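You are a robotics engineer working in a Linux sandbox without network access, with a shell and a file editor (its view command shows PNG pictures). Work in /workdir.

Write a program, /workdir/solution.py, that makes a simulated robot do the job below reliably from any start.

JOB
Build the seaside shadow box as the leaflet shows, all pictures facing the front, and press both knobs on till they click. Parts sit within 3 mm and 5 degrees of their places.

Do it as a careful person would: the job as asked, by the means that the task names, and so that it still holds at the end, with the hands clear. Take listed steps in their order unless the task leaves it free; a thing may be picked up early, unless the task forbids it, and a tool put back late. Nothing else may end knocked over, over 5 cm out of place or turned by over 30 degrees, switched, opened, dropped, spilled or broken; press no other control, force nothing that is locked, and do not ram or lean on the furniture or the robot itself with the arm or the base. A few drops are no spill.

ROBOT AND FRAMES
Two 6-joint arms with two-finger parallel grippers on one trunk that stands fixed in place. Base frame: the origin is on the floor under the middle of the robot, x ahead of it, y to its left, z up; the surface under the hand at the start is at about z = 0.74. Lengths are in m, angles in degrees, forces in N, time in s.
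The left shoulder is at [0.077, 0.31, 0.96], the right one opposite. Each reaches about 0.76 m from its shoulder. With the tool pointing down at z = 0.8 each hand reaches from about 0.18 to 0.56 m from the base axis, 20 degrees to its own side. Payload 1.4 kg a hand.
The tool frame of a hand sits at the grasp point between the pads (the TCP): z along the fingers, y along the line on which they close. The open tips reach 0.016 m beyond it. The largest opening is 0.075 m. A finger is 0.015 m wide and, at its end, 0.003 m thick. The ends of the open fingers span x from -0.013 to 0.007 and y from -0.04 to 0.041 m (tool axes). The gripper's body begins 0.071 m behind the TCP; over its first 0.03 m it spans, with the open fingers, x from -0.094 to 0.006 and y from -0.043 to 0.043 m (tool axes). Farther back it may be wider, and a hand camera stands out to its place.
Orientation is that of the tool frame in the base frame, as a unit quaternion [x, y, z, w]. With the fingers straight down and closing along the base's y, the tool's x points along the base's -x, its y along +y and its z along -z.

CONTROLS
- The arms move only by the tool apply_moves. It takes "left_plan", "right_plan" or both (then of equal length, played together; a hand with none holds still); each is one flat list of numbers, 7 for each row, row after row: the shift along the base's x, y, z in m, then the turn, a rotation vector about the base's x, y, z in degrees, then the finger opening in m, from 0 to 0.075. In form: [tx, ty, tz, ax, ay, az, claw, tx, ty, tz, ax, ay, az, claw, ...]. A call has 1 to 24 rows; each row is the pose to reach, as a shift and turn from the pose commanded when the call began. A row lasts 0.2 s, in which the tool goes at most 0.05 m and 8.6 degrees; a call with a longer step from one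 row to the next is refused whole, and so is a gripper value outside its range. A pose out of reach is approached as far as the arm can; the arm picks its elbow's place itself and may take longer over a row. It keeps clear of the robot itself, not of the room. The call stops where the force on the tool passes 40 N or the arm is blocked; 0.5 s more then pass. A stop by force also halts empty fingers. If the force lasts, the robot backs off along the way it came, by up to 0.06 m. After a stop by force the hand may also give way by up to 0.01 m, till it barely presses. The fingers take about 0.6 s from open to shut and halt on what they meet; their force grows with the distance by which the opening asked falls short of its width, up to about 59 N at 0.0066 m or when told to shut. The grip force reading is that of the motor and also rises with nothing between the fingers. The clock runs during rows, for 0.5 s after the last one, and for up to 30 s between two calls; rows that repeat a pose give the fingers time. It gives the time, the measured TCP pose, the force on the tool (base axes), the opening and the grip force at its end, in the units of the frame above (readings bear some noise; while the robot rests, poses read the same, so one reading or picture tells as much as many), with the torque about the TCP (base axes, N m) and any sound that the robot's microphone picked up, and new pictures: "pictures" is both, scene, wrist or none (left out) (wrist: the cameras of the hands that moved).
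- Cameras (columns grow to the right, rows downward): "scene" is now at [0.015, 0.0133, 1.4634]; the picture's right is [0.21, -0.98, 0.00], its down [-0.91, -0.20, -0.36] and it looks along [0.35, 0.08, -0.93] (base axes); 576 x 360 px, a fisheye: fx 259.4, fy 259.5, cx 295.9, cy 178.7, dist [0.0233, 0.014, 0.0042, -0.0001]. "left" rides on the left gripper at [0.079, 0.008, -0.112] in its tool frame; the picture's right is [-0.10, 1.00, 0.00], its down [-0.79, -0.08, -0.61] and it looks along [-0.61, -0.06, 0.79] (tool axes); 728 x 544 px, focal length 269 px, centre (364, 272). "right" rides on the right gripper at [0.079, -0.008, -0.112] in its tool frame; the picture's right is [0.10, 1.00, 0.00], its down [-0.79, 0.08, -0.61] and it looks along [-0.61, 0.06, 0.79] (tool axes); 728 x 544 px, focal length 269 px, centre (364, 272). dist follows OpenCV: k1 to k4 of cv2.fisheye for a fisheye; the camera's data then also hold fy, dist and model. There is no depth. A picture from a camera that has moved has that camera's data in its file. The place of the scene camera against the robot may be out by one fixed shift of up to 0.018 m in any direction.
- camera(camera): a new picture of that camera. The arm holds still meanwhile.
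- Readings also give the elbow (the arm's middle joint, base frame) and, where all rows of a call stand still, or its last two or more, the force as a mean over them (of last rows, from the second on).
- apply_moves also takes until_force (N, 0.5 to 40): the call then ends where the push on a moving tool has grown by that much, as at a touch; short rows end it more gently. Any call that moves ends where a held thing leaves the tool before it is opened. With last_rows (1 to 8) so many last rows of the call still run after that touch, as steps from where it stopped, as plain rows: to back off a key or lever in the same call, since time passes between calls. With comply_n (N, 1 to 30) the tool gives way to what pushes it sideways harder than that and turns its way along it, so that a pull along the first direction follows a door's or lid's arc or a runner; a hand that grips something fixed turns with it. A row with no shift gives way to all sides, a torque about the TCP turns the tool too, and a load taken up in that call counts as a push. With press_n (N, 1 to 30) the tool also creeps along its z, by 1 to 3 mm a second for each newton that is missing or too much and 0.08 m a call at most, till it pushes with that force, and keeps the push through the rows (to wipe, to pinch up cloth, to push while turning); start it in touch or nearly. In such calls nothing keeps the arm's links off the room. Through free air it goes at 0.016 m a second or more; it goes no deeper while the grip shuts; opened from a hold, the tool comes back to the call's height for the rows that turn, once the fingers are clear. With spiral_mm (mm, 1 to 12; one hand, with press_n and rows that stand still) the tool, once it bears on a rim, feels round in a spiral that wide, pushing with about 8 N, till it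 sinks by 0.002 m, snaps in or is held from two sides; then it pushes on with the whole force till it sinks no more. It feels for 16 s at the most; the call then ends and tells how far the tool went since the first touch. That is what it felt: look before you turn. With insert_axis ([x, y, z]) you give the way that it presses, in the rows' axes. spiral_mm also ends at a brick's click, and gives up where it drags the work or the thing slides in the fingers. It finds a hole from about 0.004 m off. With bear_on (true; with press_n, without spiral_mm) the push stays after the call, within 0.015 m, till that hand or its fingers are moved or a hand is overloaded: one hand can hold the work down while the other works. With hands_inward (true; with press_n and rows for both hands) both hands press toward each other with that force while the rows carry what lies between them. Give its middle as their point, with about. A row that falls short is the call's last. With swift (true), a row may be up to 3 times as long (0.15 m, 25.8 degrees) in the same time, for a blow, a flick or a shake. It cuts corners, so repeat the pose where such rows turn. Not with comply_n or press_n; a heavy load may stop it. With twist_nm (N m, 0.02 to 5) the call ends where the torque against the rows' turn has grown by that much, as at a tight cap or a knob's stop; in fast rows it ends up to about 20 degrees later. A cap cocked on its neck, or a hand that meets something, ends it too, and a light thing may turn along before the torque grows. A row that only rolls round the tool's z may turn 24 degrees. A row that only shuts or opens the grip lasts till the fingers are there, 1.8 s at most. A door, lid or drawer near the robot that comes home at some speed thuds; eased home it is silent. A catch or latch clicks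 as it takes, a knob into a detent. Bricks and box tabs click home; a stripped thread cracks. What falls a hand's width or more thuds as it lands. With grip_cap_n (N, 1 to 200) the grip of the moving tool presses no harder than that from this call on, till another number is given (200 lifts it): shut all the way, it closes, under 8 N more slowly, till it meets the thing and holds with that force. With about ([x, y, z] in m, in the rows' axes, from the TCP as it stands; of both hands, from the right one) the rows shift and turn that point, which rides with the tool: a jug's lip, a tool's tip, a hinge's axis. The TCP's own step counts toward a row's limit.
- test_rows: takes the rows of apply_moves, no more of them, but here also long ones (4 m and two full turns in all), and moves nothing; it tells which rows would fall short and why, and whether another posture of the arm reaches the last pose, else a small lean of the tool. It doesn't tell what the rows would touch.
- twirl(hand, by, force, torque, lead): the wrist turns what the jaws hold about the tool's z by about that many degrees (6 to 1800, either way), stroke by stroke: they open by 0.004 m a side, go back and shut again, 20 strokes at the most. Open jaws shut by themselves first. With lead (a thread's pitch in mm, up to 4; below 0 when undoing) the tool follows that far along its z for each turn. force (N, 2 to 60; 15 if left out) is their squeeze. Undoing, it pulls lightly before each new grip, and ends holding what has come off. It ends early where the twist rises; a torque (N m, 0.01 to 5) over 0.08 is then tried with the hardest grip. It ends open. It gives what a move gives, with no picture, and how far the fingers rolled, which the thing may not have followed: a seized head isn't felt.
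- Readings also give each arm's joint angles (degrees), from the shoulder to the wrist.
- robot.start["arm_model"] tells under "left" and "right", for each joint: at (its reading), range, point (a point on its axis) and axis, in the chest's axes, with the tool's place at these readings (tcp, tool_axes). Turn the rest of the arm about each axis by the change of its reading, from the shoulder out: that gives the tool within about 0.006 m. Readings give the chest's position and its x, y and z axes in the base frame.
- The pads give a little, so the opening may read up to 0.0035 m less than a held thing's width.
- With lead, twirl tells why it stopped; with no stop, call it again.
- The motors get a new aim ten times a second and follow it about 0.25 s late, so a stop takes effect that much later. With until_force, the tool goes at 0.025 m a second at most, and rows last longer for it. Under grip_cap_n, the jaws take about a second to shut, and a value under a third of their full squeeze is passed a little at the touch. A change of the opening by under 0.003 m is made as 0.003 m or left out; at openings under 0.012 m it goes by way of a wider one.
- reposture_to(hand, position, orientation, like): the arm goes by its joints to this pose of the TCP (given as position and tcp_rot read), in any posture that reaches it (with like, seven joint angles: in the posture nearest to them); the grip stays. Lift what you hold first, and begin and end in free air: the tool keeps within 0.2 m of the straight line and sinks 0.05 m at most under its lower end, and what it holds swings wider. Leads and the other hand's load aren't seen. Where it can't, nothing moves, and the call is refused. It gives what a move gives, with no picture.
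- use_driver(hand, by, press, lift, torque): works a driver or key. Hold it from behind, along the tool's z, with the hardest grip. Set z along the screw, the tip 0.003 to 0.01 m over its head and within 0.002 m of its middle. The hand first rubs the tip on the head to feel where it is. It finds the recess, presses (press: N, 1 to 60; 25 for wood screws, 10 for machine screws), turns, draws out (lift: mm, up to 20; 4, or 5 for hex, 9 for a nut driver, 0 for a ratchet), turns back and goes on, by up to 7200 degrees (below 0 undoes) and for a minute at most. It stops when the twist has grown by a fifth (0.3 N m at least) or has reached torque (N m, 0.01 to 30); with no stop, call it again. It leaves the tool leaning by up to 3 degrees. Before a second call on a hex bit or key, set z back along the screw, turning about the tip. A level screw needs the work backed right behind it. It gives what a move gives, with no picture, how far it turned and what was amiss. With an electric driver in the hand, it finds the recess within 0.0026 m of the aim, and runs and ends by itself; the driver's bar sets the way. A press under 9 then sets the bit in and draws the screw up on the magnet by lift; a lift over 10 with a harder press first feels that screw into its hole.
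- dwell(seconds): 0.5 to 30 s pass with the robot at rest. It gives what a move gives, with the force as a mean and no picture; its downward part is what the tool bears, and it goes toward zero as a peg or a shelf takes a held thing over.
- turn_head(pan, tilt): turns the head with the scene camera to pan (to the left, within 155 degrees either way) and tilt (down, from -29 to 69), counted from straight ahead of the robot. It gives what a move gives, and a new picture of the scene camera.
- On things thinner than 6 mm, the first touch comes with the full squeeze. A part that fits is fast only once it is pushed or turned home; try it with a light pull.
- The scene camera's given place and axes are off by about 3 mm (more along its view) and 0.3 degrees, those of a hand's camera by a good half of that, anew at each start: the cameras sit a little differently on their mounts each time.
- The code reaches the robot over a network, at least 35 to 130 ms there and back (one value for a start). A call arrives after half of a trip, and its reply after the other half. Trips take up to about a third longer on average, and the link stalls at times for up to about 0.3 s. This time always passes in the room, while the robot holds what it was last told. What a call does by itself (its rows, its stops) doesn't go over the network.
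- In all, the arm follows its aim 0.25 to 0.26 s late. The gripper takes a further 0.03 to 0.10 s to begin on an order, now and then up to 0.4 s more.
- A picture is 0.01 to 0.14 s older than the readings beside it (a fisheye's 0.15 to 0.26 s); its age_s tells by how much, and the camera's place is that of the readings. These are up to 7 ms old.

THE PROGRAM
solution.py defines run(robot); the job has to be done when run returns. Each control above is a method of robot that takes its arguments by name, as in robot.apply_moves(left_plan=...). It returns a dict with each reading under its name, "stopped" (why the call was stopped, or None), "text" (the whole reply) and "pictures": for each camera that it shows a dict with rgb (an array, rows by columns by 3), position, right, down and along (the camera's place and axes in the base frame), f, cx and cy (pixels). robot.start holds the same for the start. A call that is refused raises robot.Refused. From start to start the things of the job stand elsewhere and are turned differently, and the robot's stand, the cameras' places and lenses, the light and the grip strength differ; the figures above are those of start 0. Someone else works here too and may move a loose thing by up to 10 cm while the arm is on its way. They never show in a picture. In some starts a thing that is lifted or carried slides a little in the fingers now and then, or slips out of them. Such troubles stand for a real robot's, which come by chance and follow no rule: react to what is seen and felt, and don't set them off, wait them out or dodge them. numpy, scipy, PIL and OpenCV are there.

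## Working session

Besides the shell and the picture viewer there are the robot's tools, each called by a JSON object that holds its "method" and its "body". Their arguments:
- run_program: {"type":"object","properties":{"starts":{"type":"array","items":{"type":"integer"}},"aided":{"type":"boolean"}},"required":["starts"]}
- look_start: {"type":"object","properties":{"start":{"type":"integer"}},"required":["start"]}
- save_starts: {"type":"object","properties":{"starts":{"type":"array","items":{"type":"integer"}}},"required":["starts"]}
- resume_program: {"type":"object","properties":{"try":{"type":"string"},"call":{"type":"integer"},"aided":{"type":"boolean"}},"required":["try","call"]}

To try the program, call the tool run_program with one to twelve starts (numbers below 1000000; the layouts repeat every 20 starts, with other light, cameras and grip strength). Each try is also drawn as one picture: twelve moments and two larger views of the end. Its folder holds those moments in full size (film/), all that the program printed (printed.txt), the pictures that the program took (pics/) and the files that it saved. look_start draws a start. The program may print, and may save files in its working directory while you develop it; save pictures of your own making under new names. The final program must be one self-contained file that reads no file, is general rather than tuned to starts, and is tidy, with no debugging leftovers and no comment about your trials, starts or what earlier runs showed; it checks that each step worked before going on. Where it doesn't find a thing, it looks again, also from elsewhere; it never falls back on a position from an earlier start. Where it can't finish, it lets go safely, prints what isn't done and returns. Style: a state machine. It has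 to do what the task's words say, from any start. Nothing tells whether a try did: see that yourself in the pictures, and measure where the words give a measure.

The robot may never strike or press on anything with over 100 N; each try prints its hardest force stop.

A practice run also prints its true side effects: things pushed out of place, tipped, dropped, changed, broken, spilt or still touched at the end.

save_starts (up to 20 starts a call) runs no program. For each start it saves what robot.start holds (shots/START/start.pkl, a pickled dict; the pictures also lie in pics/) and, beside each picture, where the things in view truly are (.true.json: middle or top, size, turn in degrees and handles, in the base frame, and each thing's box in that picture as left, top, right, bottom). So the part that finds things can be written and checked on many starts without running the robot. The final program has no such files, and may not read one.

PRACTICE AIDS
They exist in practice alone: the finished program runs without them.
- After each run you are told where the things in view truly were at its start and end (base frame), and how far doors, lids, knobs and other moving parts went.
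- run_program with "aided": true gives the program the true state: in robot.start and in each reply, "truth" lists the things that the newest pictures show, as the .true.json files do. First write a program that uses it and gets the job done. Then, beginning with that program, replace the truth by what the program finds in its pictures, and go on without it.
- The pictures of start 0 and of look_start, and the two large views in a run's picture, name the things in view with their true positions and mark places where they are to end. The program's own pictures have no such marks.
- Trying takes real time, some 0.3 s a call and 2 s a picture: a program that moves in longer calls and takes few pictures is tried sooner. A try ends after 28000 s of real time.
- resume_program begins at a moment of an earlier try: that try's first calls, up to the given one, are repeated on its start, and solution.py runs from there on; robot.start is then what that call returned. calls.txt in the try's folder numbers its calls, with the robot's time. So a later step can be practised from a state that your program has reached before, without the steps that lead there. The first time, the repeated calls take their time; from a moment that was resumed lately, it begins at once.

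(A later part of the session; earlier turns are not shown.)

```bash
cd /workdir && cat src/75_crew.py src/50_belief.py
```

```text
# ---------------------------------------------------------------------------
# Both arms together: looking at things, getting to them, taking hold of them
# ---------------------------------------------------------------------------
class Crew:
    def __init__(self, robot):
        self.robot, self.belief = robot, Belief()
        self.arms = {side: Arm(robot, self.belief, side) for side in ("left", "right")}
        self.head = self.belief.add(Thing("head camera", None, None, np.eye(4)), sigmas(10, 0.3))
        self.kit = Kit(self.belief)
        self.plan = Planner(self.kit, self.arms)

    def other(self, arm):
        return next(other for other in self.arms.values() if other is not arm)

    def load(self, arm):
        return next((part for part in self.kit.parts if part.parent is arm.tool), None)

    def screens(self):
        return [item for arm in self.arms.values() for item in arm.items() + arm.links()]

    def snap(self, arm):
        """A new view from a hand's camera."""
        shot = self.robot.camera(camera=arm.side)["pictures"][arm.side]
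        arm.joints.read(camera_pose(shot) @ inverse(arm.mount))
        return View(self.belief, hand_picture(shot), arm.camera, self.screens)

    def overview(self, pan, tilt):
        """A new view from the scene camera."""
        picture, place = overhead_picture(self.robot.turn_head(pan=pan, tilt=tilt)["pictures"]["scene"])
        self.belief.put(self.head, None, place, sigmas(10, 0.3))
        return View(self.belief, picture, self.head)

    def study(self, view, anchor, without=None):
        """Fits the belief to the things that stand on the table, the anchor first. Gives each one's Match."""
        things = self.kit.things()
        aside = [thing for thing in things if thing in (without, self.kit.leaflet, *map(self.load, self.arms.values()))]
        return view.study([anchor] + [thing for thing in things if thing not in (anchor, *aside)], aside)

    def locate(self, view, anchor, without=None):
        """Studies a hand camera's view and tells whether the anchor is in it.

        If things match poorly, the hand may be farther off than was thought, or the anchor may have been moved.
        """
        before = self.belief.state()
        best = 0, before
        for attempt in range(3):
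            self.belief.restore(before)
            if attempt == 1:
                self.belief.loosen(view.camera.parent, sigmas(5, 1.5))
            if attempt == 2 and not self.kit.seek(view, anchor, anchor.pose()[:3, 3], 0.12):
                break
            matches = self.study(view, anchor, without)
            merit = matches[anchor].seen * (matches[anchor].share + overall(matches) - 0.1 * attempt)
            best = max(best, (merit, self.belief.state()), key=lambda option: option[0])
            if matches[anchor].clear and overall(matches) >= 0.5:
                break
        self.belief.restore(best[1])
        return best[0] > 0

    def spot(self, view, part):
        """Fits one part to a view, and gives its Match. A part that lies loose is searched for if it has been moved."""
        others = [thing for thing in self.kit.things() if thing is not part]
        if part.parent is None:
            self.belief.loosen(part, flat(1.5, 0.1 if part in self.kit.knobs else 1))
            match = view.study([part], others, axis=np.array([0, 0, 1.0]))[part]
            if not match.clear and self.kit.seek(view, part, part.pose()[:3, 3], 0.12):
                match = view.study([part], others)[part]
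            return match
        edge_on = part.upright and part.parent is view.camera.parent
        axis = (part.parent if part.parent is self.arms[part.side].tool else part).pose()[:3, 1]
        return view.study([part], others, 0 if edge_on else None, axis)[part]

    def sight(self, arm, thing):
        """Looks at a thing, or at what it stands in, and makes sure that it is there."""
        view, base = self.snap(arm), thing.parent or thing
        if base in self.kit.parts:
            self.locate(view, self.kit.nearest(base.pose()[:3, 3]), base)
            found = self.spot(view, base).seen
        else:
            found = self.locate(view, base)
        if not found:
            raise Trouble(f"the {thing.name} is not in sight")
        return view

    def find_fingers(self, arm, view):
        """Fits the camera's place on the hand to the outline of the open fingers."""
        arm.tool.mesh = arm.fingers()
        close_up = View(self.belief, view.picture, arm.camera, lambda: arm.items()[2:])
        return close_up.study([arm.tool], self.kit.things(), doubt=3)[arm.tool].seen

    def reach(self, arm, goal, opening=None):
        """Takes a hand to a pose if there is a way that is clear of the room and of the other arm. Tells whether."""
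        part, other = self.load(arm), self.other(arm)
        if np.less(gap(arm.pose(), goal), (0.001, 0.3)).all() and opening in (None, arm.opening):
            return True
        probes = with_load(part, part.local) if part else hand_probes(max(arm.opening, opening or 0))
        path, company = arm.route(goal, self.plan.obstacles(arm, [part]), probes), other.balls(other.joints.angles)
        room = min(0.04, apart(arm.balls(arm.joints.angles), company) - 0.005)
        if path is None or any(apart(arm.balls(angles), company) < room for angles in path):
            return False
        arm.drive(path, opening=opening, rest=2)
        return True

    def visit(self, arm, goals):
        """Takes a hand to the first of some poses that it can reach. Tells whether there was one."""
        return any(self.reach(arm, goal) for goal in itertools.islice(goals, 6))

    def parked(self, arm):
        return gap(arm.pose(), arm.berth)[0] < 0.04

    def park(self, *arms):
        """Draws arms back beside their shoulders, where they are out of the way."""
        for arm in arms * 2:
            if not self.parked(arm):
                self.reach(arm, arm.berth)
        if not all(map(self.parked, arms)):
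            raise Trouble("there is no clear way back for the hands")

    def travel(self, arm, goal, opening=None):
        """Takes a hand to a pose; the other arm is parked if it is in the way."""
        if not self.reach(arm, goal, opening):
            self.park(self.other(arm))
            if not self.reach(arm, goal, opening):
                raise Trouble(f"there is no clear way for the {arm.side} hand")

    def creep(self, arm, step, enough):
        """Moves a hand straight up or down, as far as it reaches, till the clearance round it is enough."""
        part, height = self.load(arm), 0
        probes = with_load(part, part.local) if part else hand_probes(arm.opening)
        obstacles = self.plan.obstacles(arm, [part])
        while abs(height) < 0.3 and not enough(obstacles.clearance(shift(z=height) @ arm.pose(), probes)):
            if arm.solve(shift(z=height + step) @ arm.pose())[1] < 1:
                break
            height += step
        if height:
            arm.rise(height, pace=0.005)

    def back_off(self, arm):
        if not self.parked(arm):
            self.creep(arm, 0.01, lambda clearance: clearance > 0.02)

    def let_go(self, arm):
        if arm.opening == 0:
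            arm.jaws(min(arm.width + 0.012, 0.075))
        if self.load(arm):
            self.belief.attach(self.load(arm), None)

    def take_hold(self, arm, thing, grip, lift, thickness):
        """Closes the hand on a thing at a grip in its frame. Gives False if the thing has moved away meanwhile."""
        aimed = thing.pose() @ grip
        self.travel(arm, shift(z=lift) @ aimed, thickness + PICK_GAP)
        self.sight(arm, thing)
        if np.greater(gap(thing.pose() @ grip, aimed), (0.012, 8)).any():
            return False
        arm.settle(shift(z=lift) @ thing.pose() @ grip, PINCH, sigmas((3, 2, 6), 1.5), 3)
        aimed = thing.pose() @ grip
        arm.glide([shift(z=0.002) @ aimed], pace=0.006)
        self.sight(arm, thing)
        if np.greater(gap(thing.pose() @ grip, aimed), (0.006, 6)).any():
            arm.rise(lift)
            return False
        arm.settle(thing.pose() @ grip, PINCH, sigmas((1.5, 0.7, 1.5), (1.0, 1.5, 0.7)), 6)
        arm.jaws(0.0)
        if not arm.holds(thickness):
            raise Trouble(f"the fingers closed to {arm.width / MM:.1f} mm on the {thing.name}")
        return True

    def loosen_in_hand(self, part, mm, degrees):
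        """The held part may have slid in the fingers by so much, along and about the tool's axes."""
        self.belief.loosen(part, sigmas(mm, degrees), inverse(part.local) @ shift(*PINCH))

    def post_watcher(self, fitting):
        """Brings the free hand's camera to where it sees the face of the held plate. Tells whether it does."""
        watcher = self.other(fitting.arm)
        posts = iter(self.plan.lookouts(watcher, fitting.arm, fitting.part, fitting.aim(0)))
        for _ in range(3):
            if self.visit(watcher, posts):
                view = self.snap(watcher)
                if self.locate(view, fitting.base) and self.spot(view, fitting.part).seen:
                    return True
        return False

    def check(self, fitting, eyes):
        """Looks at a part and its base with the cameras of some arms. Gives the part's Match in each picture."""
        matches = []
        for arm in eyes:
            view = self.snap(arm)
            if self.locate(view, fitting.base, fitting.part):
                matches.append(self.spot(view, fitting.part))
        if not matches:
            raise Trouble(f"the {fitting.base.name} is not in sight")
        return matches


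# ---------------------------------------------------------------------------
# The belief: where everything is, and how surely (one Kalman filter)
# ---------------------------------------------------------------------------
def sigmas(mm, degrees):
    """Standard deviations of a step, from shifts in mm and turns in degrees (one for all, or one per axis)."""
    return np.r_[np.broadcast_to(mm, 3) * MM, np.radians(np.broadcast_to(degrees, 3))]


def flat(mm, degrees):
    """Standard deviations for a thing that stands on a level surface."""
    return sigmas((mm, mm, 0.1), (0.03, 0.03, degrees))


class Thing:
    """Anything with a pose against a parent (None for the base frame)."""

    def __init__(self, name, mesh, parent, local):
        self.name, self.mesh, self.parent, self.local = name, mesh, parent, local
        self.slopes, self.span = np.eye(6), None

    def pose(self):
        return self.local if self.parent is None else self.parent.pose() @ self.local

    def item(self):
        return self.mesh, self.pose()

    def advance(self, step):
        self.local = self.local @ nudge(step)

    def rides_on(self, other):
        return self is other or (self.parent is not None and self.parent.rides_on(other))


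class Joints(Thing):
    """The tool's pose as the motors read it, corrected by an offset for each joint."""

    def __init__(self, chain, shoulder):
        super().__init__("joints", None, shoulder, np.eye(4))
        self.chain, self.offsets = chain, np.zeros(6)
        self.reading, self.angles, self.places = chain.tool, chain.rest, None

    def advance(self, step):
        self.offsets = self.offsets + np.degrees(step)
        self.local, self.places, self.slopes = self.chain.forward(self.angles + self.offsets)

    def read(self, reading):
        self.reading, self.angles = reading, self.chain.solve(reading)[0]
        self.advance(np.zeros(6))


class Belief:
    """The things, and the joint covariance of a small step of each against its parent."""

    def __init__(self):
        self.things, self.spread = [], np.zeros((0, 0))

    def add(self, thing, sigma):
        size = len(self.spread)
        thing.span, self.spread = slice(size, size + 6), np.pad(self.spread, (0, 6))
        self.things.append(thing)
        self.loosen(thing, sigma)
        return thing

    def loosen(self, thing, sigma, about=np.eye(4)):
        """The thing may have moved by so much, about a frame given in its own."""
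        root = adjoint(about) * sigma
        self.spread[thing.span, thing.span] += root @ root.T

    def fade(self, thing, share, sigma):
        """Keeps only a share of what is known of the thing's step."""
        self.spread[thing.span] *= share
        self.spread[:, thing.span] *= share
        self.loosen(thing, sigma * np.sqrt(1 - share ** 2))

    def put(self, thing, parent, local, sigma):
        thing.parent, thing.local = parent, local
        self.fade(thing, 0, sigma)

    def slopes(self, thing):
        """The thing's step, in its own frame, for a unit of each unknown."""
        result, back, link = np.zeros((6, len(self.spread))), inverse(thing.pose()), thing
        while link is not None:
            result[:, link.span] = adjoint(back @ link.pose()) @ link.slopes
            link = link.parent
        return result

    def slopes_from(self, viewer, thing):
        """The thing's step against a viewer, in the viewer's frame."""
        return adjoint(inverse(viewer.pose()) @ thing.pose()) @ self.slopes(thing) - self.slopes(viewer)

    def attach(self, thing, parent):
        """From now on the thing rides on another parent."""
        before, place = self.slopes(thing), thing.pose()
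        thing.parent, thing.local = parent, place if parent is None else inverse(parent.pose()) @ place
        change = np.eye(len(self.spread))
        change[thing.span] += before - self.slopes(thing)
        self.spread = change @ self.spread @ change.T

    @contextlib.contextmanager
    def riding(self, things, carrier):
        """For a while, some loose things ride on a carrier."""
        for thing in things:
            self.attach(thing, carrier)
        try:
            yield
        finally:
            for thing in things:
                self.attach(thing, None)

    def gain(self, rows, noise):
        return self.spread @ rows.T @ np.linalg.inv(rows @ self.spread @ rows.T + np.diag(np.square(noise)))

    def tell(self, rows, surprise, noise):
        """Takes in a measurement: rows times the unknowns are surprise, give or take noise."""
        gain = self.gain(rows, noise)
        self.advance(gain @ surprise)
        self.spread = self.spread - gain @ rows @ self.spread

    def steer(self, thing, local, about, axes, sigma):
        """The thing is now at a new pose against its parent, as far as some axes of a frame in it go."""
        rows = np.zeros((6, len(self.spread)))
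        rows[:, thing.span] = adjoint(inverse(about))
        self.tell(rows[axes], step_of(inverse(thing.local @ about) @ local @ about)[axes], sigma[axes])

    def advance(self, step):
        for thing in self.things:
            thing.advance(step[thing.span])

    def state(self):
        return self.spread.copy(), [dict(vars(thing)) for thing in self.things]

    def restore(self, state):
        self.spread = state[0].copy()
        for thing, values in zip(self.things, state[1]):
            vars(thing).update(values)
```

```bash
cd /workdir && cat src/55_view.py src/30_track.py
```

```text
# ---------------------------------------------------------------------------
# Seeing: fitting the belief to one picture, and searching it for a thing
# ---------------------------------------------------------------------------
class Match:
    """How well a thing's edges lay on a picture: the number of points, and the share that agreed."""

    def __init__(self, agreement=()):
        self.count = len(agreement)
        self.share = float(np.mean(agreement)) if self.count else 0.0
        self.seen = self.count >= 10 and self.share >= 0.4
        self.clear = self.seen and self.share >= 0.55
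        self.missing = self.count >= 20 and not self.seen


def overall(matches):
    """The share of all the matched things' points that agreed."""
    return np.average([match.share for match in matches.values()], weights=[match.count + 1e-9 for match in matches.values()])


class View:
    """One picture, the camera that took it, and a function that lists the items that may hide parts of it."""

    def __init__(self, belief, picture, camera, screens=list):
        self.belief, self.picture, self.camera, self.screens, self.fields = belief, picture, camera, screens, {}

    def corners(self, thing):
        """Some of the thing's corners that lie in the picture, in the camera's frame."""
        lens, corners = self.picture.lens, thing.mesh.packed().corners
        points = apply(inverse(self.camera.pose()) @ thing.pose(), corners[::1 + len(corners) // 60])
        pixels = lens.project(points)
        return points[(points[:, 2] > 0.03) & (pixels >= 0).all(1) & (pixels < (lens.width, lens.height)).all(1)]

    def doubt(self, thing):
        """How many pixels the thing may be off in the picture (one standard deviation)."""
        points, moves = self.corners(thing), self.belief.slopes_from(self.camera, thing)
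        if not len(points):
            return 0.0
        spread = moves @ self.belief.spread @ moves.T
        rows = [pixel_slopes(points, axis, self.picture.lens.f) for axis in np.eye(2)]
        return np.sqrt(max(((slopes @ spread) * slopes).sum(1).mean() for slopes in rows))

    def field(self, shrink):
        """The directions of the picture's edges, save where something screens it."""
        if shrink not in self.fields:
            lens, real = self.picture.level(shrink)
            hidden = (render(self.screens(), self.camera.pose(), lens, 1)[1] >= 0).astype(np.uint8)
            self.fields[shrink] = direction_field(real) * (cv2.dilate(hidden, disc_kernel(2)) == 0)[..., None]
        return self.fields[shrink]

    def slide(self, things, move, reach, shrink):
        """Draws the things, after a move, and slides the drawing over the picture by up to reach pixels.

        Gives the best score, the shift in pixels, and the middle of the things' edges in the
        camera's frame; or None if they are not in view.
        """
        lens, camera = self.picture.level(shrink)[0], self.camera.pose()
        items = [(thing.mesh, move @ thing.pose()) for thing in things]
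        window = window_round(items, camera, lens, 3)
        if window is None:
            return None
        crop = lens.cropped(*window)
        colour, owner, nearness = render(items, camera, crop)
        own = (owner >= 0).astype(np.uint8)
        template = direction_field(features(colour)) * cv2.dilate(own, disc_kernel(1))[..., None]
        weight = (template ** 2).sum(2)
        v, u = np.nonzero((weight > 0.3) & (own > 0))
        if len(u) < 8:
            return None
        r, (x0, y0, x1, y1) = int(np.ceil(reach / shrink)), window
        area = np.pad(self.field(shrink), ((r, r), (r, r), (0, 0)))[y0:y1 + 2 * r, x0:x1 + 2 * r]
        scores = sum(cv2.matchTemplate(area[..., k:k + 3].copy(), template[..., k:k + 3].copy(), cv2.TM_CCORR)
                     for k in (0, 3))
        _, best, _, place = cv2.minMaxLoc(scores / weight.sum())
        middle = crop.rays([[u.mean(), v.mean()]])[0] / nearness[v, u].mean()
        return best, (np.array(place) - r) * float(shrink), middle

    def span(self, thing, place):
        """The thing's size in the picture, in pixels, if it were at a pose."""
        size = np.ptp(thing.mesh.packed().corners, axis=0).max()
        return size * self.picture.lens.f / gap(place, self.camera.pose())[0]

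    def rough_step(self, things, axis):
        """A first step that lays the things roughly on the picture, by a turn about an axis and a shift."""
        lens, camera, place = self.picture.lens, self.camera.pose(), things[0].pose()
        moves = self.belief.slopes_from(self.camera, things[0])
        turning = axis @ camera[:3, :3] @ moves[3:]
        count = int(np.degrees(np.sqrt(turning @ self.belief.spread @ turning)))
        reach, shrink = min(3 * self.doubt(things[0]), 90), 2 if self.span(things[0], place) > 180 else 1
        best, step = -np.inf, np.zeros(len(turning))
        for angle in np.radians(2.5) * np.arange(-count, count + 1):
            spin = pose(place[:3, 3], rotation(axis * angle)) @ shift(*-place[:3, 3])
            found = self.slide(things, spin, reach, shrink)
            if found and found[0] > best:
                best, pixels, middle = found
                before = apply(inverse(spin @ camera) @ camera, middle)
                rows = np.vstack([pixel_slopes(before, np.eye(2), lens.f) @ moves, turning])
                surprise = np.r_[(lens.project(middle) - lens.project(before))[0] + pixels, angle]
                step = self.belief.gain(rows, (0.7, 0.7, np.radians(0.7))) @ surprise
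        return step

    def study(self, things, others=(), doubt=None, axis=None):
        """Fits the belief to the things' edges, the first thing being the main one. Gives each thing's Match.

        doubt is how many pixels that thing may be off, and axis the one about which it may be turned the most.
        """
        belief, matches = self.belief, {thing: Match() for thing in things}
        things = [thing for thing in things if len(self.corners(thing))]
        if not things:
            return matches
        before, prior = belief.state(), np.linalg.inv(belief.spread)
        step, information = np.zeros(len(prior)), 0
        if doubt is None:
            doubt = self.doubt(things[0])
            if doubt > 3.5:
                step = self.rough_step(things, self.camera.pose()[:3, 2] if axis is None else axis)
        levels = [(2, 4), (1, 3), (1, 2)]
        if self.span(things[0], things[0].pose()) < 120:
            levels = [(1, 4), (1, 3), (1, 2)]
        elif doubt > 2.5:
            levels = [(4, 4), (2, 4), (2, 3), (1, 3), (1, 2)]
        for shrink, reach in levels:
            belief.restore(before)
            belief.advance(step)
            camera = self.camera.pose()
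            edges = Edges(self.picture, camera, [thing.item() for thing in things],
                          [thing.item() for thing in others], self.screens(), shrink, reach)
            if not edges.count:
                continue
            maps = np.array([belief.slopes_from(self.camera, thing) for thing in things])
            blurs = [self.blur(inverse(camera) @ thing.pose()) for thing in things]
            result = edges.solve(maps, blurs, prior, step, [True] * len(things))
            if (shrink, reach) == levels[-1]:
                matches.update({thing: Match(result[2][edges.item == k]) for k, thing in enumerate(things)})
                result = edges.solve(maps, blurs, prior, step, [matches[thing].seen for thing in things])
                information = result[1]
            step = result[0]
        belief.restore(before)
        if any(match.seen for match in matches.values()):
            belief.advance(step)
            belief.spread = np.linalg.inv(prior + information)
        return matches

    def blur(self, place):
        """The spread of a thing's pose that one picture leaves, for faults of the lens and of the model."""
        root = adjoint(place) * sigmas(0.1 + 0.25 * np.linalg.norm(place[:3, 3]) / self.picture.lens.f / MM, 0.08)
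        return root @ root.T

    def on_level(self, pixels, z):
        """Where the rays through the pixels meet a height."""
        camera = self.camera.pose()
        rays = self.picture.lens.rays(pixels) @ camera[:3, :3].T
        return camera[:3, 3] + rays * ((z - camera[2, 3]) / np.minimum(rays[:, 2], -0.05))[:, None]

    def slid(self, things, guess, distance, shrink):
        """The best match of the things when the first is slid over its level from a guess: score and pose."""
        camera, lens = self.camera.pose(), self.picture.lens
        reach = min(distance * lens.f / gap(guess, camera)[0], 120)
        found = self.slide(things, guess @ inverse(things[0].pose()), reach, shrink)
        if not found:
            return -1.0, guess
        middle = apply(camera, found[2])
        return found[0], shift(*self.on_level(lens.project(found[2]) + found[1], middle[2])[0] - middle) @ guess

    def search(self, things, guesses, distance, sigma, others=(), keep=4):
        """Seeks the first thing, with those riding on it, within a distance of the guessed poses.

        If it is found the belief takes it in. Gives its Match.
        """
        belief, thing = self.belief, things[0]
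        span = self.span(thing, guesses[0]) if guesses else 0
        shrink = 4 if span > 200 else 2 if span > 50 else 1
        ranked = sorted((self.slid(things, guess, distance, shrink) for guess in guesses), key=lambda pair: -pair[0])
        ranked = sorted((self.slid(things, guess, 0.02, max(shrink // 2, 1)) for _, guess in ranked[:3 * keep]),
                        key=lambda pair: -pair[0])
        before, tried = belief.state(), []
        best = 0, Match(), before
        for _, guess in ranked:
            if len(tried) < keep and all(np.greater(gap(guess, other), (0.01, 8)).any() for other in tried):
                tried.append(guess)
                belief.restore(before)
                belief.put(thing, None, guess, sigma)
                matches = self.study(things, others, doubt=3 if shrink > 2 else 0)
                if matches[thing].seen and overall(matches) > best[0]:
                    best = overall(matches), matches[thing], belief.state()
        belief.restore(best[2])
        return best[1]

    def red_spots(self, z, diameter):
        """The places, on a level, of red patches of about that size."""
        rgb = cv2.GaussianBlur(self.picture.rgb, (0, 0), 0.7).astype(np.float32)
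        red = (rgb[..., 0] > 1.75 * rgb[..., 1] + 8) & (rgb[..., 0] > 1.6 * rgb[..., 2] + 8)
        count, _, stats, middles = cv2.connectedComponentsWithStats(red.astype(np.uint8))
        if count < 2:
            return []
        places, camera = self.on_level(middles[1:], z), self.camera.pose()
        across = diameter * self.picture.lens.f / ((places - camera[:3, 3]) @ camera[:3, 2])
        fill = stats[1:, cv2.CC_STAT_AREA] / across ** 2
        return list(places[(fill > 0.2) & (fill < 2.6)])


# ---------------------------------------------------------------------------
# Comparing a rendered view with a real picture
# ---------------------------------------------------------------------------
CHANNELS = np.array([[0.33, 0.45, 0.22], [1.5, -1.5, 0.0], [-0.6, -0.6, 1.2]], np.float32)


def features(rgb, blur=0.7):
    """Log brightness and two log colour ratios: steps in them hardly depend on the light."""
    return cv2.transform(np.log(cv2.GaussianBlur(rgb.astype(np.float32), (0, 0), blur) + 14), CHANNELS)


def gradients(image):
    return (cv2.Sobel(image, cv2.CV_32F, 1, 0, scale=0.125), cv2.Sobel(image, cv2.CV_32F, 0, 1, scale=0.125))


def sample(image, x, y):
    return cv2.remap(image, x.astype(np.float32), y.astype(np.float32), cv2.INTER_LINEAR,
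                     borderMode=cv2.BORDER_REPLICATE)


class Picture:
    """A pinhole picture, with its features at full, half and quarter size."""

    def __init__(self, rgb, lens):
        self.rgb, self.lens, self.levels = rgb, lens, {}

    def level(self, shrink):
        if shrink not in self.levels:
            lens = self.lens.scaled(1 / shrink)
            whole = self.rgb[:lens.height * shrink, :lens.width * shrink]
            small = cv2.resize(whole, (lens.width, lens.height), interpolation=cv2.INTER_AREA)
            self.levels[shrink] = lens, features(small)
        return self.levels[shrink]


def camera_pose(shot):
    axes = np.array([shot["right"], shot["down"], shot["along"]]).T
    return pose(shot["position"], Rotation.from_matrix(axes).as_matrix())


def hand_picture(shot):
    height, width = shot["rgb"].shape[:2]
    return Picture(shot["rgb"], Lens(shot["f"], shot["cx"] - 0.5, shot["cy"] - 0.5, width, height))


def overhead_picture(shot):
    """The fisheye's picture as a pinhole camera in its place would take it, looking straight down; and that pose."""
    lens = Lens(320, 340, 400, 680, 380)
    overhead = pose(shot["position"], np.array([[0, -1, 0], [-1, 0, 0], [0, 0, -1.0]]))
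    pixels = np.mgrid[:lens.height, :lens.width][::-1].reshape(2, -1).T
    rays = lens.rays(pixels) @ (inverse(camera_pose(shot)) @ overhead)[:3, :3].T
    radius = np.hypot(rays[:, 0], rays[:, 1]) + 1e-9
    angle = np.arctan2(radius, rays[:, 2])
    scale = angle * np.polyval([*shot["dist"][::-1], 1], angle ** 2) / radius
    x, y = (shot[centre] - 0.5 + shot[focal] * rays[:, k] * scale
            for k, (centre, focal) in enumerate((("cx", "f"), ("cy", "fy"))))
    maps = (values.reshape(lens.height, lens.width).astype(np.float32) for values in (x, y))
    return Picture(cv2.remap(shot["rgb"], *maps, cv2.INTER_CUBIC, borderMode=cv2.BORDER_REPLICATE), lens), overhead


def window_round(items, camera, lens, margin):
    """The part of the picture in which the items lie, or None."""
    points = np.vstack([apply(inverse(camera) @ T, mesh.packed().corners) for mesh, T in items])
    if points[:, 2].max() < 0.02:
        return None
    pixels = lens.project(points)
    x0, y0 = np.maximum(pixels.min(0) - margin, 0).astype(int)
    x1, y1 = np.minimum(pixels.max(0) + margin, (lens.width, lens.height)).astype(int)
    return (x0, y0, x1, y1) if min(x1 - x0, y1 - y0) > 8 else None


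class Edges:
    """Points on the edges of a rendered view, and how well the picture matches them when shifted.

    targets are the items whose edges count, others only stand in front or behind, and
    nothing near the screens (the hand's own fingers) is used.
    """
    STEP = 0.5

    def __init__(self, picture, camera, targets, others=(), screens=(), shrink=1, reach=4, most=500):
        lens, real = picture.level(shrink)
        self.count = 0
        window = window_round(targets, camera, lens, 8)
        if window is None:
            return
        crop = lens.cropped(*window)
        colour, owner, nearness = render([*targets, *others, *screens], camera, crop, 2 if shrink < 4 else 3)
        drawn = features(colour)
        gx, gy = gradients(drawn)
        xx, xy, yy = (np.einsum("ijk,ijk->ij", a, b) for a, b in ((gx, gx), (gx, gy), (gy, gy)))
        strength = np.sqrt(xx + yy)
        usable = strength > 0.045
        if screens:
            hidden = (owner >= len(targets) + len(others)).astype(np.uint8)
            usable &= cv2.dilate(hidden, disc_kernel(max(2, 4 // shrink))) == 0
        usable[:4] = usable[-4:] = usable[:, :4] = usable[:, -4:] = False
        v, u = np.nonzero(usable)
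        if not len(u):
            return
        angle = 0.5 * np.arctan2(2 * xy[v, u], xx[v, u] - yy[v, u])
        normal = np.c_[np.cos(angle), np.sin(angle)]
        across = np.rint(normal).astype(int)
        ridge = ((strength[v, u] >= strength[v + across[:, 1], u + across[:, 0]])
                 & (strength[v, u] > strength[v - across[:, 1], u - across[:, 0]]))
        u, v, normal = u[ridge], v[ridge], normal[ridge]
        around = np.array([(0, 0), (1, 0), (-1, 0), (0, 1), (0, -1), (1, 1), (1, -1), (-1, 1), (-1, -1)])
        us, vs = u[:, None] + around[:, 0], v[:, None] + around[:, 1]
        pick = np.arange(len(u)), nearness[vs, us].argmax(1)
        item, near = owner[vs, us][pick], nearness[vs, us][pick]
        chosen = []
        for number in range(len(targets)):
            own = np.flatnonzero(item == number)
            chosen.append(own[np.random.default_rng(0).permutation(len(own))[:most]])
        chosen = np.concatenate(chosen)
        self.count = len(chosen)
        if not self.count:
            return
        self.item, self.normal = item[chosen], normal[chosen]
        local = np.c_[u, v][chosen].astype(float)
        self.pixel = local + window[:2]
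        self.point = crop.rays(local) / near[chosen, None]
        self.focal = lens.f
        self.shifts = np.arange(-reach, reach + 0.01, self.STEP)
        self._match(drawn, local, real, reach)

    def _slopes(self, image, pixels, half):
        """The change of the features across each edge, smoothed along it."""
        steps = np.arange(-half - self.STEP, half + self.STEP + 0.01, self.STEP)
        nx, ny = self.normal[:, :1], self.normal[:, 1:]
        values = sum(sample(image, pixels[:, :1] + nx * steps - ny * side, pixels[:, 1:] + ny * steps + nx * side)
                     for side in (-1.2, 0, 1.2)) / 3
        return (values[:, 2:] - values[:, :-2]) / (2 * self.STEP)

    def _match(self, drawn, local, real, reach, half=3.0):
        """Scores each shift. Where the colours agree the brightness may step the wrong way, as it does in shadows."""
        taper = np.exp(-0.5 * (np.arange(-half, half + 0.01, self.STEP) / 2.0) ** 2).astype(np.float32)
        wanted, seen = self._slopes(drawn, local, half), self._slopes(real, self.pixel, half + reach)
        windows = np.lib.stride_tricks.sliding_window_view(seen, len(taper), 1)
        products = np.einsum("nsct,ntc->cns", windows, wanted * taper[:, None])
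        light, colour = products[0], products[1] + products[2]
        product = colour + np.maximum(light, np.minimum(-0.7 * light, 2 * colour))
        energy = np.lib.stride_tricks.sliding_window_view((seen ** 2).sum(2), len(taper), 1) @ taper
        self.contrast = np.sqrt((wanted ** 2).sum(2) @ taper)
        floor = (0.22 * self.contrast[:, None]) ** 2 + 0.035 ** 2
        self.score = product / (self.contrast[:, None] * np.sqrt(energy + floor))

    def peaks(self, expected, spread):
        """For each point, the best match near the expected shift: its shift and its score."""
        rows = np.arange(self.count)
        inner = self.score[:, 1:-1]
        summit = (inner >= self.score[:, :-2]) & (inner > self.score[:, 2:])
        merit = np.where(summit, inner - 0.15 * ((self.shifts[1:-1] - expected[:, None]) / spread) ** 2, -1e9)
        best = merit.argmax(1) + 1
        before, at, after = (self.score[rows, best + k] for k in (-1, 0, 1))
        fraction = np.clip(0.5 * (after - before) / np.maximum(2 * at - before - after, 1e-6), -1, 1)
        return self.shifts[best] + fraction * self.STEP, np.where(summit.any(1), at, 0)

    def solve(self, maps, blurs, prior, start, trusted):
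        """The step that best lays the edges on the picture, given a prior (information, mean 0).

        For each target, maps holds its step in the camera's frame for a unit of each unknown,
        blurs the spread of that step which no picture removes, and trusted whether to use it.
        start is the step that the rendering already contains. Gives the whole step, the
        information that the picture adds, and each point's agreement from 0 to 1.
        """
        slopes = pixel_slopes(self.point, self.normal, self.focal)
        members = [np.flatnonzero(self.item == number) for number in range(len(maps))]
        step, expected = np.zeros(len(start)), np.zeros(self.count)
        spread = max(self.shifts[-1] * 0.6, 1.0)
        for _ in range(9):
            found, score = self.peaks(expected, spread)
            agreement = np.clip((score - 0.3) / 0.4, 0, 1) / (1 + ((found - expected) / (0.8 * spread)) ** 2) ** 2
            weighted = slopes * (0.8 * agreement * np.minimum(self.contrast / 0.3, 1))[:, None]
            information, pull = np.zeros(prior.shape), -prior @ start
            for own, moves, blur, used in zip(members, maps, blurs, trusted):
                if used and len(own):
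                    sharp = weighted[own].T @ slopes[own]
                    softened = moves.T @ np.linalg.inv(np.eye(6) + sharp @ blur)
                    information += softened @ sharp @ moves
                    pull += softened @ (weighted[own].T @ found[own])
            step = np.linalg.solve(information + prior, pull)
            expected = (slopes * (maps @ step)[self.item]).sum(1)
            spread = max(spread * 0.7, 0.9)
        return start + step, information, np.clip((score - 0.3) / 0.3, 0, 1) * (np.abs(found - expected) < 1.2)


def pixel_slopes(points, directions, focal):
    """How far points move along directions in the picture, in pixels, for a step in the camera's frame."""
    x, y, z = np.atleast_2d(points).T
    nx, ny = np.asarray(directions, float).T
    by_shift = focal * np.c_[nx / z, ny / z, -(nx * x + ny * y) / z ** 2]
    return np.c_[by_shift, np.cross(points, by_shift)]


def disc_kernel(radius):
    return cv2.getStructuringElement(cv2.MORPH_ELLIPSE, (2 * radius + 1, 2 * radius + 1))


def direction_field(image):
    """Gradients scaled to about unit length wherever there is an edge."""
    field = np.dstack(gradients(image))
    return field / np.sqrt((field ** 2).sum(2, keepdims=True) + 0.06 ** 2)
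```

```bash
cd /workdir && cat dev/dbg.py dev/mock.py dev/ed.py dev/pl.py dev/one.py dev/sm.sh; cat dev/mkres.py; ls runs | tail -30
```

```text
# ---- development logging (not part of the final program) ----
import pickle, time, traceback
np.set_printoptions(precision=1, suppress=True, linewidth=200)
LOG = open("log.txt", "w"); SNAPS = []; CALLS = [0]; TRUTH = {}; T0 = time.time(); STATES = []
def log(*a):
    LOG.write("%4d %4.0f " % (CALLS[0], time.time() - T0) + " ".join(str(x) for x in a) + "\n"); LOG.flush()
def f3(v, k=1000, n=1): return "(" + " ".join("%.*f" % (n, x * k) for x in v) + ")"
def f6(s): return f3(s[:3]) + f3(np.degrees(s[3:]), 1)
TNAME = {"box": "shadow box frame", "surf": "surf cutout", "beach huts": "beach hut cutout", "boat": "boat cutout", "wave": "wave cutout", "pier": "pier cutout", "lighthouse": "lighthouse cutout", "big wheel": "big wheel cutout", "left side panel": "striped side panel", "right side panel": "striped side panel", "sky": "sky panel", "pane": "clear pane", "front knob": "corner knob", "back knob": "corner knob"}
def vs_truth(thing):
    c = [t for t in TRUTH.get("now", []) if t["name"] == TNAME.get(thing.name, thing.name)]
    if not c: return ""
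    k = thing.mesh.packed().corners; p = apply(thing.pose(), (k.min(0) + k.max(0)) / 2)
    t = min(c, key=lambda t: np.linalg.norm(p - t["centre"]))
    return "err" + f3(p - t["centre"], 1000, 0) + " y%.1f t%.0f/%d" % (wrap(heading(thing.pose()) - t["yaw"], 180), tilt(thing.pose()), t["tilt"])
class Spy:
    def __init__(s, robot): s.r = robot; s.start = robot.start; s.Refused = robot.Refused
    def __getattr__(s, name):
        f = getattr(s.r, name)
        def call(**k):
            rep = f(**k); CALLS[0] += 1
            if "left_contact_force" in rep: TRUTH["reply"] = {k: v for k, v in rep.items() if k != "pictures"}
            if rep.get("pictures") and "truth" in rep: TRUTH["now"] = rep["truth"]
            extra = [l for l in rep.get("text", "").split("\n") if not l.startswith(("left_", "right_", "time", "chest", "head", "left joints", "right joints", "stops so", "taken"))]
            if any(extra): log("   TEXT", extra)
            if rep.get("pictures"): TRUTH["shot"] = {c: {k: v for k, v in p.items() if k != "rgb"} for c, p in rep["pictures"].items()}
            return rep
        return call
def snapshot(job):
    b = job.belief; idx = {id(t): i for i, t in enumerate(b.things)}
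    return dict(spread=b.spread.copy(), things=[{k: (idx.get(id(v)) if k == "parent" else v) for k, v in vars(t).items() if k in ("parent", "local", "offsets", "reading", "angles", "places", "slopes")} for t in b.things],
                unknown=[idx[id(t)] for t in job.kit.unknown], eyes=[a.side for a in job.eyes], borrowed={idx[id(t)]: v for t, v in job.borrowed.items()}, holders={idx[id(p)]: p.holder for p in job.kit.parts}, fitting=job.fitting and (job.fitting.arm.side, idx[id(job.fitting.part)], idx[id(job.fitting.base)], job.fitting.seat, job.fitting.entry, job.fitting.hover), todo=[idx[id(t)] for t in job.todo], homes={idx[id(t)]: v for t, v in job.plan.homes.items()},
                arms={s: {k: v for k, v in vars(a).items() if k in ("mount", "command", "opening", "width", "sag", "friction", "clicks")} for s, a in job.arms.items()},
                job={k: v for k, v in vars(job).items() if isinstance(v, (int, float, tuple, np.ndarray, str)) or v is None}, mover=idx.get(id(job.mover)), call=CALLS[0])
def unsnap(job, s):
    b = job.belief; b.spread = s["spread"].copy()
    for t, v in zip(b.things, s["things"]):
        vars(t).update(v); t.parent = None if v["parent"] is None else b.things[v["parent"]]
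    job.eyes = [job.arms[k] for k in s["eyes"]]; job.borrowed = {b.things[i]: v for i, v in s["borrowed"].items()}
    for i, v in s["holders"].items(): b.things[i].holder = v
    f = s["fitting"]
    job.kit.unknown[:] = [b.things[i] for i in s["unknown"]]; job.todo = [b.things[i] for i in s["todo"]]
    job.plan.homes = {b.things[i]: v for i, v in s["homes"].items()}
    for k, a in job.arms.items(): vars(a).update(s["arms"][k])
    vars(job).update(s["job"]); job.mover = None if s["mover"] is None else b.things[s["mover"]]
    job.fitting = f and Fitting(job.arms[f[0]], b.things[f[1]], b.things[f[2]], *f[3:])
def wrap_method(cls, name, after=None, before=None):
    f = getattr(cls, name)
    def g(self, *a, **k):
        c = before(self, *a, **k) if before else None
        r = f(self, *a, **k)
        if after: after(self, r, c, *a, **k)
        return r
    g.__name__ = name; setattr(cls, name, g)
JOB = []
def post_snap(job, view, c, *a):
    s = snapshot(job); s.update(shot=TRUTH.get("shot"), steps=[], truth=TRUTH.get("now")); SNAPS.append(s)
wrap_method(Crew, "snap", post_snap); wrap_method(Crew, "overview", post_snap)
def relative(view, t): return inverse(view.camera.parent.pose()) @ t.pose() if view.camera.parent else t.pose()
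def who(view): return "look#%d%s" % (len(SNAPS) - 1, list(SNAPS[-1]["shot"])[0][0].upper())
STUDIES = []
wrap_method(Crew, "study", lambda j, m, c, *a, **k: STUDIES.append(m))
def pre_locate(job, view, anchor, without=None):
    STUDIES.clear(); SNAPS[-1]["steps"].append(("locate", anchor.name, without and without.name)); return relative(view, anchor), view.doubt(anchor)
def post_locate(job, r, c, view, t, without=None):
    m = STUDIES[-1]
    log("  " + who(view), t.name, "" if r else "LOST", "/".join("%d:%.2f:%.2f" % (x[t].count, x[t].share, overall(x)) for x in STUDIES), "d%.1f" % c[1], f6(step_of(inverse(c[0]) @ relative(view, t))), vs_truth(t),
        "BAD:" + ",".join("%s %d:%.2f" % (o.name, x.count, x.share) for o, x in m.items() if x.missing) if any(x.missing for x in m.values()) else "")
wrap_method(Crew, "locate", post_locate, pre_locate)
def pre_spot(job, view, t):
    SNAPS[-1]["steps"].append(("spot", t.name)); return relative(view, t), view.doubt(t)
def state_of(j):
    f = j.fitting
    return f6(step_of(inverse(f.base.pose() @ f.seat) @ f.part.pose())) if f and j.todo and f.part is j.todo[0] else ""
def post_spot(job, m, c, view, t):
    log("    spot", t.name, "%d:%.2f d%.1f" % (m.count, m.share, c[1]), f6(step_of(inverse(c[0]) @ relative(view, t))), vs_truth(t), "=>", state_of(job))
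wrap_method(Crew, "spot", post_spot, pre_spot)
wrap_method(Kit, "seek", lambda s, r, c, view, thing, *a: log("  seek", thing.name, r, f3(thing.pose()[:3, 3], 1, 3), "%.0f" % heading(thing.pose()), vs_truth(thing)))
def post_settle(a, r, c, goal, point, *x, **k): log("  settle", CALLS[0] - c[0], c[1], "->", f6(a.error(goal, point)[0]))
wrap_method(Arm, "settle", post_settle, lambda a, goal, point, *x, **k: (CALLS[0], f6(a.error(goal, point)[0])))
def forces(a):
    r = TRUTH["reply"]; return "F" + f3(r.get(a.side + "_mean force", r[a.side + "_contact_force"]), 1) + " T" + f3(r[a.side + "_wrist_torque"], 1, 2)
wrap_method(Arm, "jaws", lambda a, r, c, *x, **k: log("  jaws %.1f" % (a.width * 1000), f6(step_of(inverse(c) @ a.pose())), forces(a)), lambda a, *x, **k: a.pose())
wrap_method(Arm, "push", lambda a, r, c, g, p, *x: log("   push", x, state_of(JOB[0]), forces(a)))
wrap_method(Arm, "relax", lambda a, r, c: log("   relax", state_of(JOB[0]), forces(a)))
wrap_method(Arm, "glide", lambda a, r, c, poses, **k: log("  glide", f6(a.error(poses[-1], (0, 0, 0))[0]), "w%.1f" % (a.width * 1000), forces(a)))
wrap_method(Arm, "step_to", lambda a, r, c, *x, **k: k.get("free") is False and log("   down", state_of(JOB[0]), forces(a)))
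DRIVES = []
wrap_method(Arm, "drive", lambda a, r, c, path, **k: DRIVES.append(dict(side=a.side, start=c[0], goal=path[-1], n=len(path), end=a.joints.angles, cmd=a.chain.solve(a.command)[0], sag=c[1], friction=c[2], free=k.get("free", True))), lambda a, *x, **k: (a.joints.angles, a.sag, a.friction))
wrap_method(Crew, "find_fingers", lambda j, r, c, a, v: log("  fingers", r, f6(step_of(inverse(a.mount) @ a.camera.local))))
wrap_method(Crew, "reach", lambda j, r, c, a, goal, *x: log("  reach", a.side, f3(goal[:3, 3], 1, 3), *([f6(a.error(goal, (0, 0, 0))[0]), "q", f3(a.joints.angles, 1, 0), "off", f3(a.joints.offsets, 1), "w%.1f" % (a.width * 1000)] if r else ["NO WAY"])))
wrap_method(Fitting, "lower", lambda f, r, c, o: log("  lowered", o, "h%.1f" % (f.height() * 1000)))
def pre_state(name):
    def f(j):
        s = snapshot(j); s["state"] = name; STATES.append(s); p = j.todo[0] if j.todo else None; x = ""
        if name == "pick": x = "x%.0f lean%.0f yaw%.0f" % (apply(j.grip, PINCH)[0] * 1000, np.degrees(np.arcsin(j.grip[2, 0])), heading(j.grip))
        if name == "drag": x = "%s %s %.0f -> %s %.0f" % (j.mover.name, f3(j.mover.pose()[:2, 3], 1, 3), heading(j.mover.pose()), f3(j.goal[:2, 3], 1, 3), heading(j.goal))
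        if name == "insert": x = "in hand " + f6(step_of(shift(*-PINCH) @ p.local @ j.grip @ shift(*PINCH))) + " eyes %d" % len(j.eyes)
        if name != "choose": log("STATE", name, p.name if p else "", x)
        if STOP_AT and (name, p.name if p else "") == STOP_AT: raise KeyboardInterrupt
    return f
STOP_AT = None; RESUME = None
for n in [n for n in "survey calibrate choose drag pick carry put_back insert press release inspect tidy give_up recover".split() if hasattr(Job, n)]:
    wrap_method(Job, n, None, pre_state(n))
_init = Trouble.__init__
def _t(self, *a): _init(self, *a); log("TROUBLE", *a)
Trouble.__init__ = _t
def run(robot):
    spy = Spy(robot)
    if RESUME:
        spy.start = pickle.loads(__import__("base64").b64decode(RESUME))["start"]
        for p in spy.start["pictures"].values(): p["rgb"] = np.zeros((544, 728, 3), np.uint8)
    job = Job(spy); JOB.append(job)
    try:
        if RESUME:
            s = pickle.loads(__import__("base64").b64decode(RESUME)); unsnap(job, s); CALLS[0] = s["call"]
            job.survey = lambda: getattr(job, s["state"])
        job.run()
    except KeyboardInterrupt: pass
    except Exception: log(traceback.format_exc()); print(traceback.format_exc()[-600:])
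    finally:
        log("END todo", [p.name for p in job.todo]); print("left:", len(job.todo), "real %.0f s" % (time.time() - T0))
        pickle.dump(dict(drives=DRIVES, looks=SNAPS, states=STATES, start={k: v for k, v in spy.start.items() if k != "pictures"}), open("snaps.pkl", "wb"))
"""Kinematic stand-in robot for catching plain errors: usage mock.py START"""
import sys,os;os.makedirs('/tmp/mock',exist_ok=True);os.chdir('/tmp/mock')
exec(open('/workdir/dev/pl.py').read().split("if __name__")[0])
exec(compile(open('/workdir/dev/dbg.py').read(),'dbg.py','exec'))
class Mock:
    Refused=RuntimeError
    def __init__(s,n):
        s.start=shot(n);s.kit,s.arms,_=setup(n);rng=np.random.default_rng(n);s.held={};s.rep=dict(s.start)
        for k,a in s.arms.items():
            a.joints.offsets=rng.normal(0,1,6)*[.3,.4,.4,2,2,3];g=shift(.38,.31*a.outward,.8)@DOWN;a.joints.read(g);a.shoulder.local=shift(*g[:3,3]-a.joints.local[:3,3]);a.note(s.start);a.cmd=a.joints.reading
    def reply(s):
        r=dict(s.rep);r.update(stopped=None,text='snap' if STATES[-1]['state']=='press' else '',pictures={})
        for k,a in s.arms.items():
            q=a.joints.angles;r[k+'_position']=a.cmd[:3,3];r[k+'_tcp_rot']=Rotation.from_matrix(a.cmd[:3,:3]).as_quat();r[k+'_joint angles']=np.insert(q,2,0);r[k+'_width']=a.width
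        return r
    def apply_moves(s,**k):
        for side,a in s.arms.items():
            if side+'_plan' not in k:continue
            P=np.reshape(k[side+'_plan'],(-1,7));assert len(P)<=24;d=np.diff(P,axis=0,prepend=P[:1]*0)
            assert np.linalg.norm(d[:,:3],axis=1).max()<0.05 and np.linalg.norm(d[:,3:6],axis=1).max()<8.6
            a.cmd=pose(a.cmd[:3,3]+P[-1,:3],rotation(np.radians(P[-1,3:6]))@a.cmd[:3,:3]);q,sp=a.chain.solve(a.cmd);a.joints.read(a.cmd)
            if sp<0:log('MOCK unreachable',sp)
            j=JOB[0];h=s.held.get(side)
            if P[-1,6]==0 and h is None:
                mover=STATES[-1]['state']=='drag';name=(j.mover if mover else j.todo[0]).name;t=[t for t in s.kit.things() if t.name==name][0]
                if 'knob' in name:t=min(s.kit.knobs,key=lambda t:gap(t.pose(),a.pose())[0])
                s.held[side]=(t,inverse(a.pose())@t.pose(),mover);a.width=a.opening_before-PICK_GAP
            elif P[-1,6]>0:
                a.width=a.opening_before=P[-1,6]
                if h and not h[2]:h[0].parent=s.kit.box;h[0].local=j.fitting.seat
                s.held[side]=None
            elif h[2]:h[0].local=levelled(a.pose()@h[1])
            else:h[0].parent=a.tool;h[0].local=h[1]
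        return s.reply()
    def draw(s,cam,lens,hands):
        im=render([t.item() for t in s.kit.things()]+hands,cam,lens)[0];return cv2.GaussianBlur(im,(0,0),0.5)
    def camera(s,camera):
        a=s.arms[camera];c=dict(s.start['pictures'][camera]);C=a.cmd@a.mount
        c.update(position=C[:3,3],right=C[:3,0],down=C[:3,1],along=C[:3,2]);c['rgb']=s.draw(a.camera.pose(),hand_picture(c).lens,[i for b in s.arms.values() for i in b.items()+b.links()])
        return {'pictures':{camera:c},'text':''}
    def turn_head(s,pan,tilt):
        r=s.reply();c=dict(s.start['pictures']['scene']);P,C=overhead_picture(c);P.rgb=s.draw(shift(.005,-.008,.004)@C,P.lens,[]);globals()['overhead_picture']=lambda c:(Picture(P.rgb,P.lens),C)
        r['pictures']={'scene':c};return r
run(Mock(int(sys.argv[1])))
def sub(path, old, new, count=1):
    path='/workdir/src/'+path if '/' not in path else path
    s=open(path).read()
    assert s.count(old)>=1,(path,old)
    assert count!=1 or s.count(old)==1,(path,old,s.count(old))
    open(path,'w').write(s.replace(old,new))
def between(path, a, b, new):
    path='/workdir/src/'+path if '/' not in path else path
    s=open(path).read();assert s.count(a)==1,(a,s.count(a));i=s.index(a);j=s.index(b,i) if b else len(s)
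    open(path,'w').write(s[:i]+new+s[j:])
exec(open('/workdir/dev/load.py').read())
class R: pass
def setup(s):
    rb=R();rb.start=shot(s);belief=Belief();arms={k:Arm(rb,belief,k) for k in('left','right')};kit=Kit(belief)
    T={}
    for t in truth(s):T.setdefault(t['name'],[]).append(t)
    def lp(t,z=0.74): return shift(t['centre'][0],t['centre'][1],z)@turn('z',t['yaw'])
    kit.box.local=lp(T['shadow box frame'][0])
    kit.boards['left'].local=lp(T['big wheel cutout'][0])@at(-15,-10);kit.boards['right'].local=lp(T['sky panel'][0])@at(30,-115)
    kit.lid.local=lp(T['top frame'][0],T['top frame'][0]['centre'][2]-0.014)
    for k,t in zip(kit.knobs,T['corner knob']):k.local=lp(t,0.747)
    b=kit.box.local;mid=(kit.boards['left'].local+kit.boards['right'].local)/2
    kit.leaflet.local=shift(max(mid[0,3]+0.18,b[0,3]+0.11),mid[1,3],0.74)@turn('z',-90)
    kit.unknown=[]
    pl=Planner(kit,arms);pl.homes={b:b.pose() for b in kit.boards.values()}
    for a,sg in zip(arms.values(),(1,-1)):
        g=shift(0.186,0.48*sg,0.99)@turn('z',55*sg)@DOWN;a.joints.read(g)
    return kit,arms,pl
def fmt(T): return '(%.2f,%.2f,%.0f)'%(T[0,3],T[1,3],heading(T))
def drag(pl,thing,goal):
    for k in range(4):
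        tr=pl.track(thing,goal);h=pl.haul(thing,tr)
        if not h: print(' NOHAUL',end='');return
        print(' [%s %s t%.0f n%d room%.0f]'%(thing.name[:3],h[0].side[0],h[2]*1000,h[3],pl.floor(thing).clearance(thing,tr).min()*1000),end='')
        thing.local=tr[h[3]-1]
        if h[3]==len(tr):break
    print('->'+fmt(thing.local),end='')
if __name__=='__main__':
  LOOK=len(sys.argv)>2
  for s in map(int,sys.argv[1].split(',')):
    t0=time.time();kit,arms,pl=setup(s);print('==',s,fmt(kit.box.local),end=' ')
    for i,part in enumerate(kit.parts):
        for it in range(4):
            o=pl.pick_options(part)
            if np.isinf(min(x[0] for x in o)):
                pass
                g=pl.board_goal(part.board,kit.parts[i:]);print(' pull%.0f'%(gap(g,part.board.local)[0]*1000),end='')
                for p in (kit.lid,*kit.knobs):
                    if part.side=='right':kit.belief.attach(p,part.board)
                drag(pl,part.board,g);continue
            g=pl.grip_for(part,o)
            if g:break
            goal=pl.box_goal(kit.parts[i:],[x[0] for x in o])
            if goal is None: print(' NOGOAL',part.name,end='');break
            drag(pl,kit.box,goal)
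        if isinstance(g,tuple):
            G=g[0];c=pl.seat_option(part,inverse(G))
            print(' %s(%.0f,%.0f,h%.0f,c%.0f)'%(part.name[:3],apply(G,PINCH)[0]*1000,np.degrees(np.arcsin(G[2,0])),c[2]*1000,c[0]),end='')
            if part.thickness<0.005 and LOOK:
                a=arms[part.side];o=[x for x in arms.values() if x is not a][0];keep=a.joints.reading;part.parent,part.local=a.tool,inverse(G);a.width,a.opening=0.003,0
                seated=kit.box.pose()@c[1]@G;hv=max([z for z in np.arange(c[2],0.1325-c[1][2,3],0.005) if a.solve(shift(z=z)@seated)[1]>4],default=c[2])
                a.joints.read(shift(z=hv)@seated);t1=time.time();L=pl.lookouts(o,a,part,seated)
                if L:
                    moved=gap(L[0],o.pose())[0]>1e-4;o.joints.read(L[0]);v=o.camera.pose()[:3,3]-apply(part.pose(),(0,0,part.height/2));d=np.linalg.norm(v)
                    print('{%s f%.2f d%.2f n%d}'%('M' if moved else '',-v@part.pose()[:3,1]/d,d,len(L)),end='')
                else: print('{NOLOOK}',end='')
                a.joints.read(keep);a.width=a.opening=0.022
        else: print(' FAIL',part.name,end='')
        part.parent,part.local=kit.box,part.seat
    print(' %.0fs'%(time.time()-t0))
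import sys
exec(open('/workdir/dev/pl.py').read().split("if __name__")[0])
for s in map(int,sys.argv[1].split(',')):
    kit,arms,pl=setup(s);box=kit.box
    grid=np.meshgrid(np.arange(0.24,0.58,0.01),np.arange(-0.3,0.31,0.02),np.arange(-180,180,7.5))
    boxes=level_poses(*(v.ravel() for v in grid))
    front=np.mean([apply(h,(0,-0.14,0))[0] for h in pl.homes.values()])-0.02
    print('==',s,'front %.3f'%front,'boards y',[round(b.pose()[1,3],2) for b in kit.boards.values()],end=' ')
    P={}
    for part in kit.parts:
        picks=[o[0] for o in pl.pick_options(part)]
        if np.isinf(min(picks)): picks=[3*a for _,a in part.grips];print('pull:'+part.name[:6],end=' ')
        P[part]=picks
    print()
    for extra in (0,0.025):
        fl=Floor([t.item() for t in kit.things() if t is not box],front-extra)
        ok=(fl.clearance(box,boxes)>0.012)&(Floor([kit.leaflet.item()],0).clearance(box,boxes)>0.035);B=boxes[ok]
        best=np.full(len(B),np.inf);who=np.zeros(len(B),int)
        for i,part in enumerate(kit.parts):
            sp=np.full(len(B),-99.)
            for number,tools,cl in sorted(pl.seating(part),key=lambda o:P[part][o[0]]+0.012/o[2])[:24]:
                if np.isfinite(P[part][number]): sp=np.maximum(sp,arms[part.side].solve(B[:,None]@tools)[1].min(1))
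            who[sp<best]=i;best=np.minimum(best,sp)
        k=best.argmax();print('    extra',extra,'best spare %.1f'%best[k],fmt(B[k]),kit.parts[who[k]].name,'n>6:',(best>6).sum(),'n>10:',(best>10).sum())
#!/bin/bash
# summary of runs: sm.sh 018
for d in runs/$1_start*; do echo "== $d"; grep -E "STATE insert|STATE drag|lowered|TROUBLE|TEXT|Traceback" $d/log.txt | awk '{ if ($3=="STATE" && $4=="insert") printf "; %s%s:", $5, ($6=="in"?"":substr($6,1,1)); else if ($3=="STATE") printf " [drag]"; else if ($3=="lowered") printf " %s", substr($NF,2); else if ($3=="TROUBLE") printf " !T@%s", $1; else if ($3=="TEXT") printf " %s", (index($0,"snap")?"snap":"txt@" $1); else printf " CRASH"}'; echo; tail -1 $d/log.txt; done
"""usage: mkres.py RUN CALL [STATE] : writes /tmp/res.py that resumes from the state logged at that call"""
import sys,pickle,glob,base64,json
d=glob.glob(f'/workdir/runs/*{sys.argv[1]}')[-1];S=pickle.load(open(d+'/snaps.pkl','rb'))
s=[s for s in S['states'] if s['call']==int(sys.argv[2])];print([x['state'] for x in s]);s=s[-1]
if len(sys.argv)>3: s['state']=sys.argv[3]
s['start']=dict(S['start'],pictures={c:json.load(open(f'{d}/pics/000_{c}.json')) for c in('left','right')})
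open('/tmp/res.py','w').write('RESUME = %r\n'%base64.b64encode(pickle.dumps(s)).decode())
009_start1
009_start2
009_start3
010_start0
010_start2
011_start0
011_start2
012_start0
012_start1
012_start2
012_start3
013_start0
013_start1
013_start2
013_start3
013_start4
013_start5
013_start6
013_start7
014_start0
015_start7
016_start0
016_start3
017_start0
018_start1
018_start2
018_start4
018_start6
019_start6
020_start6
```

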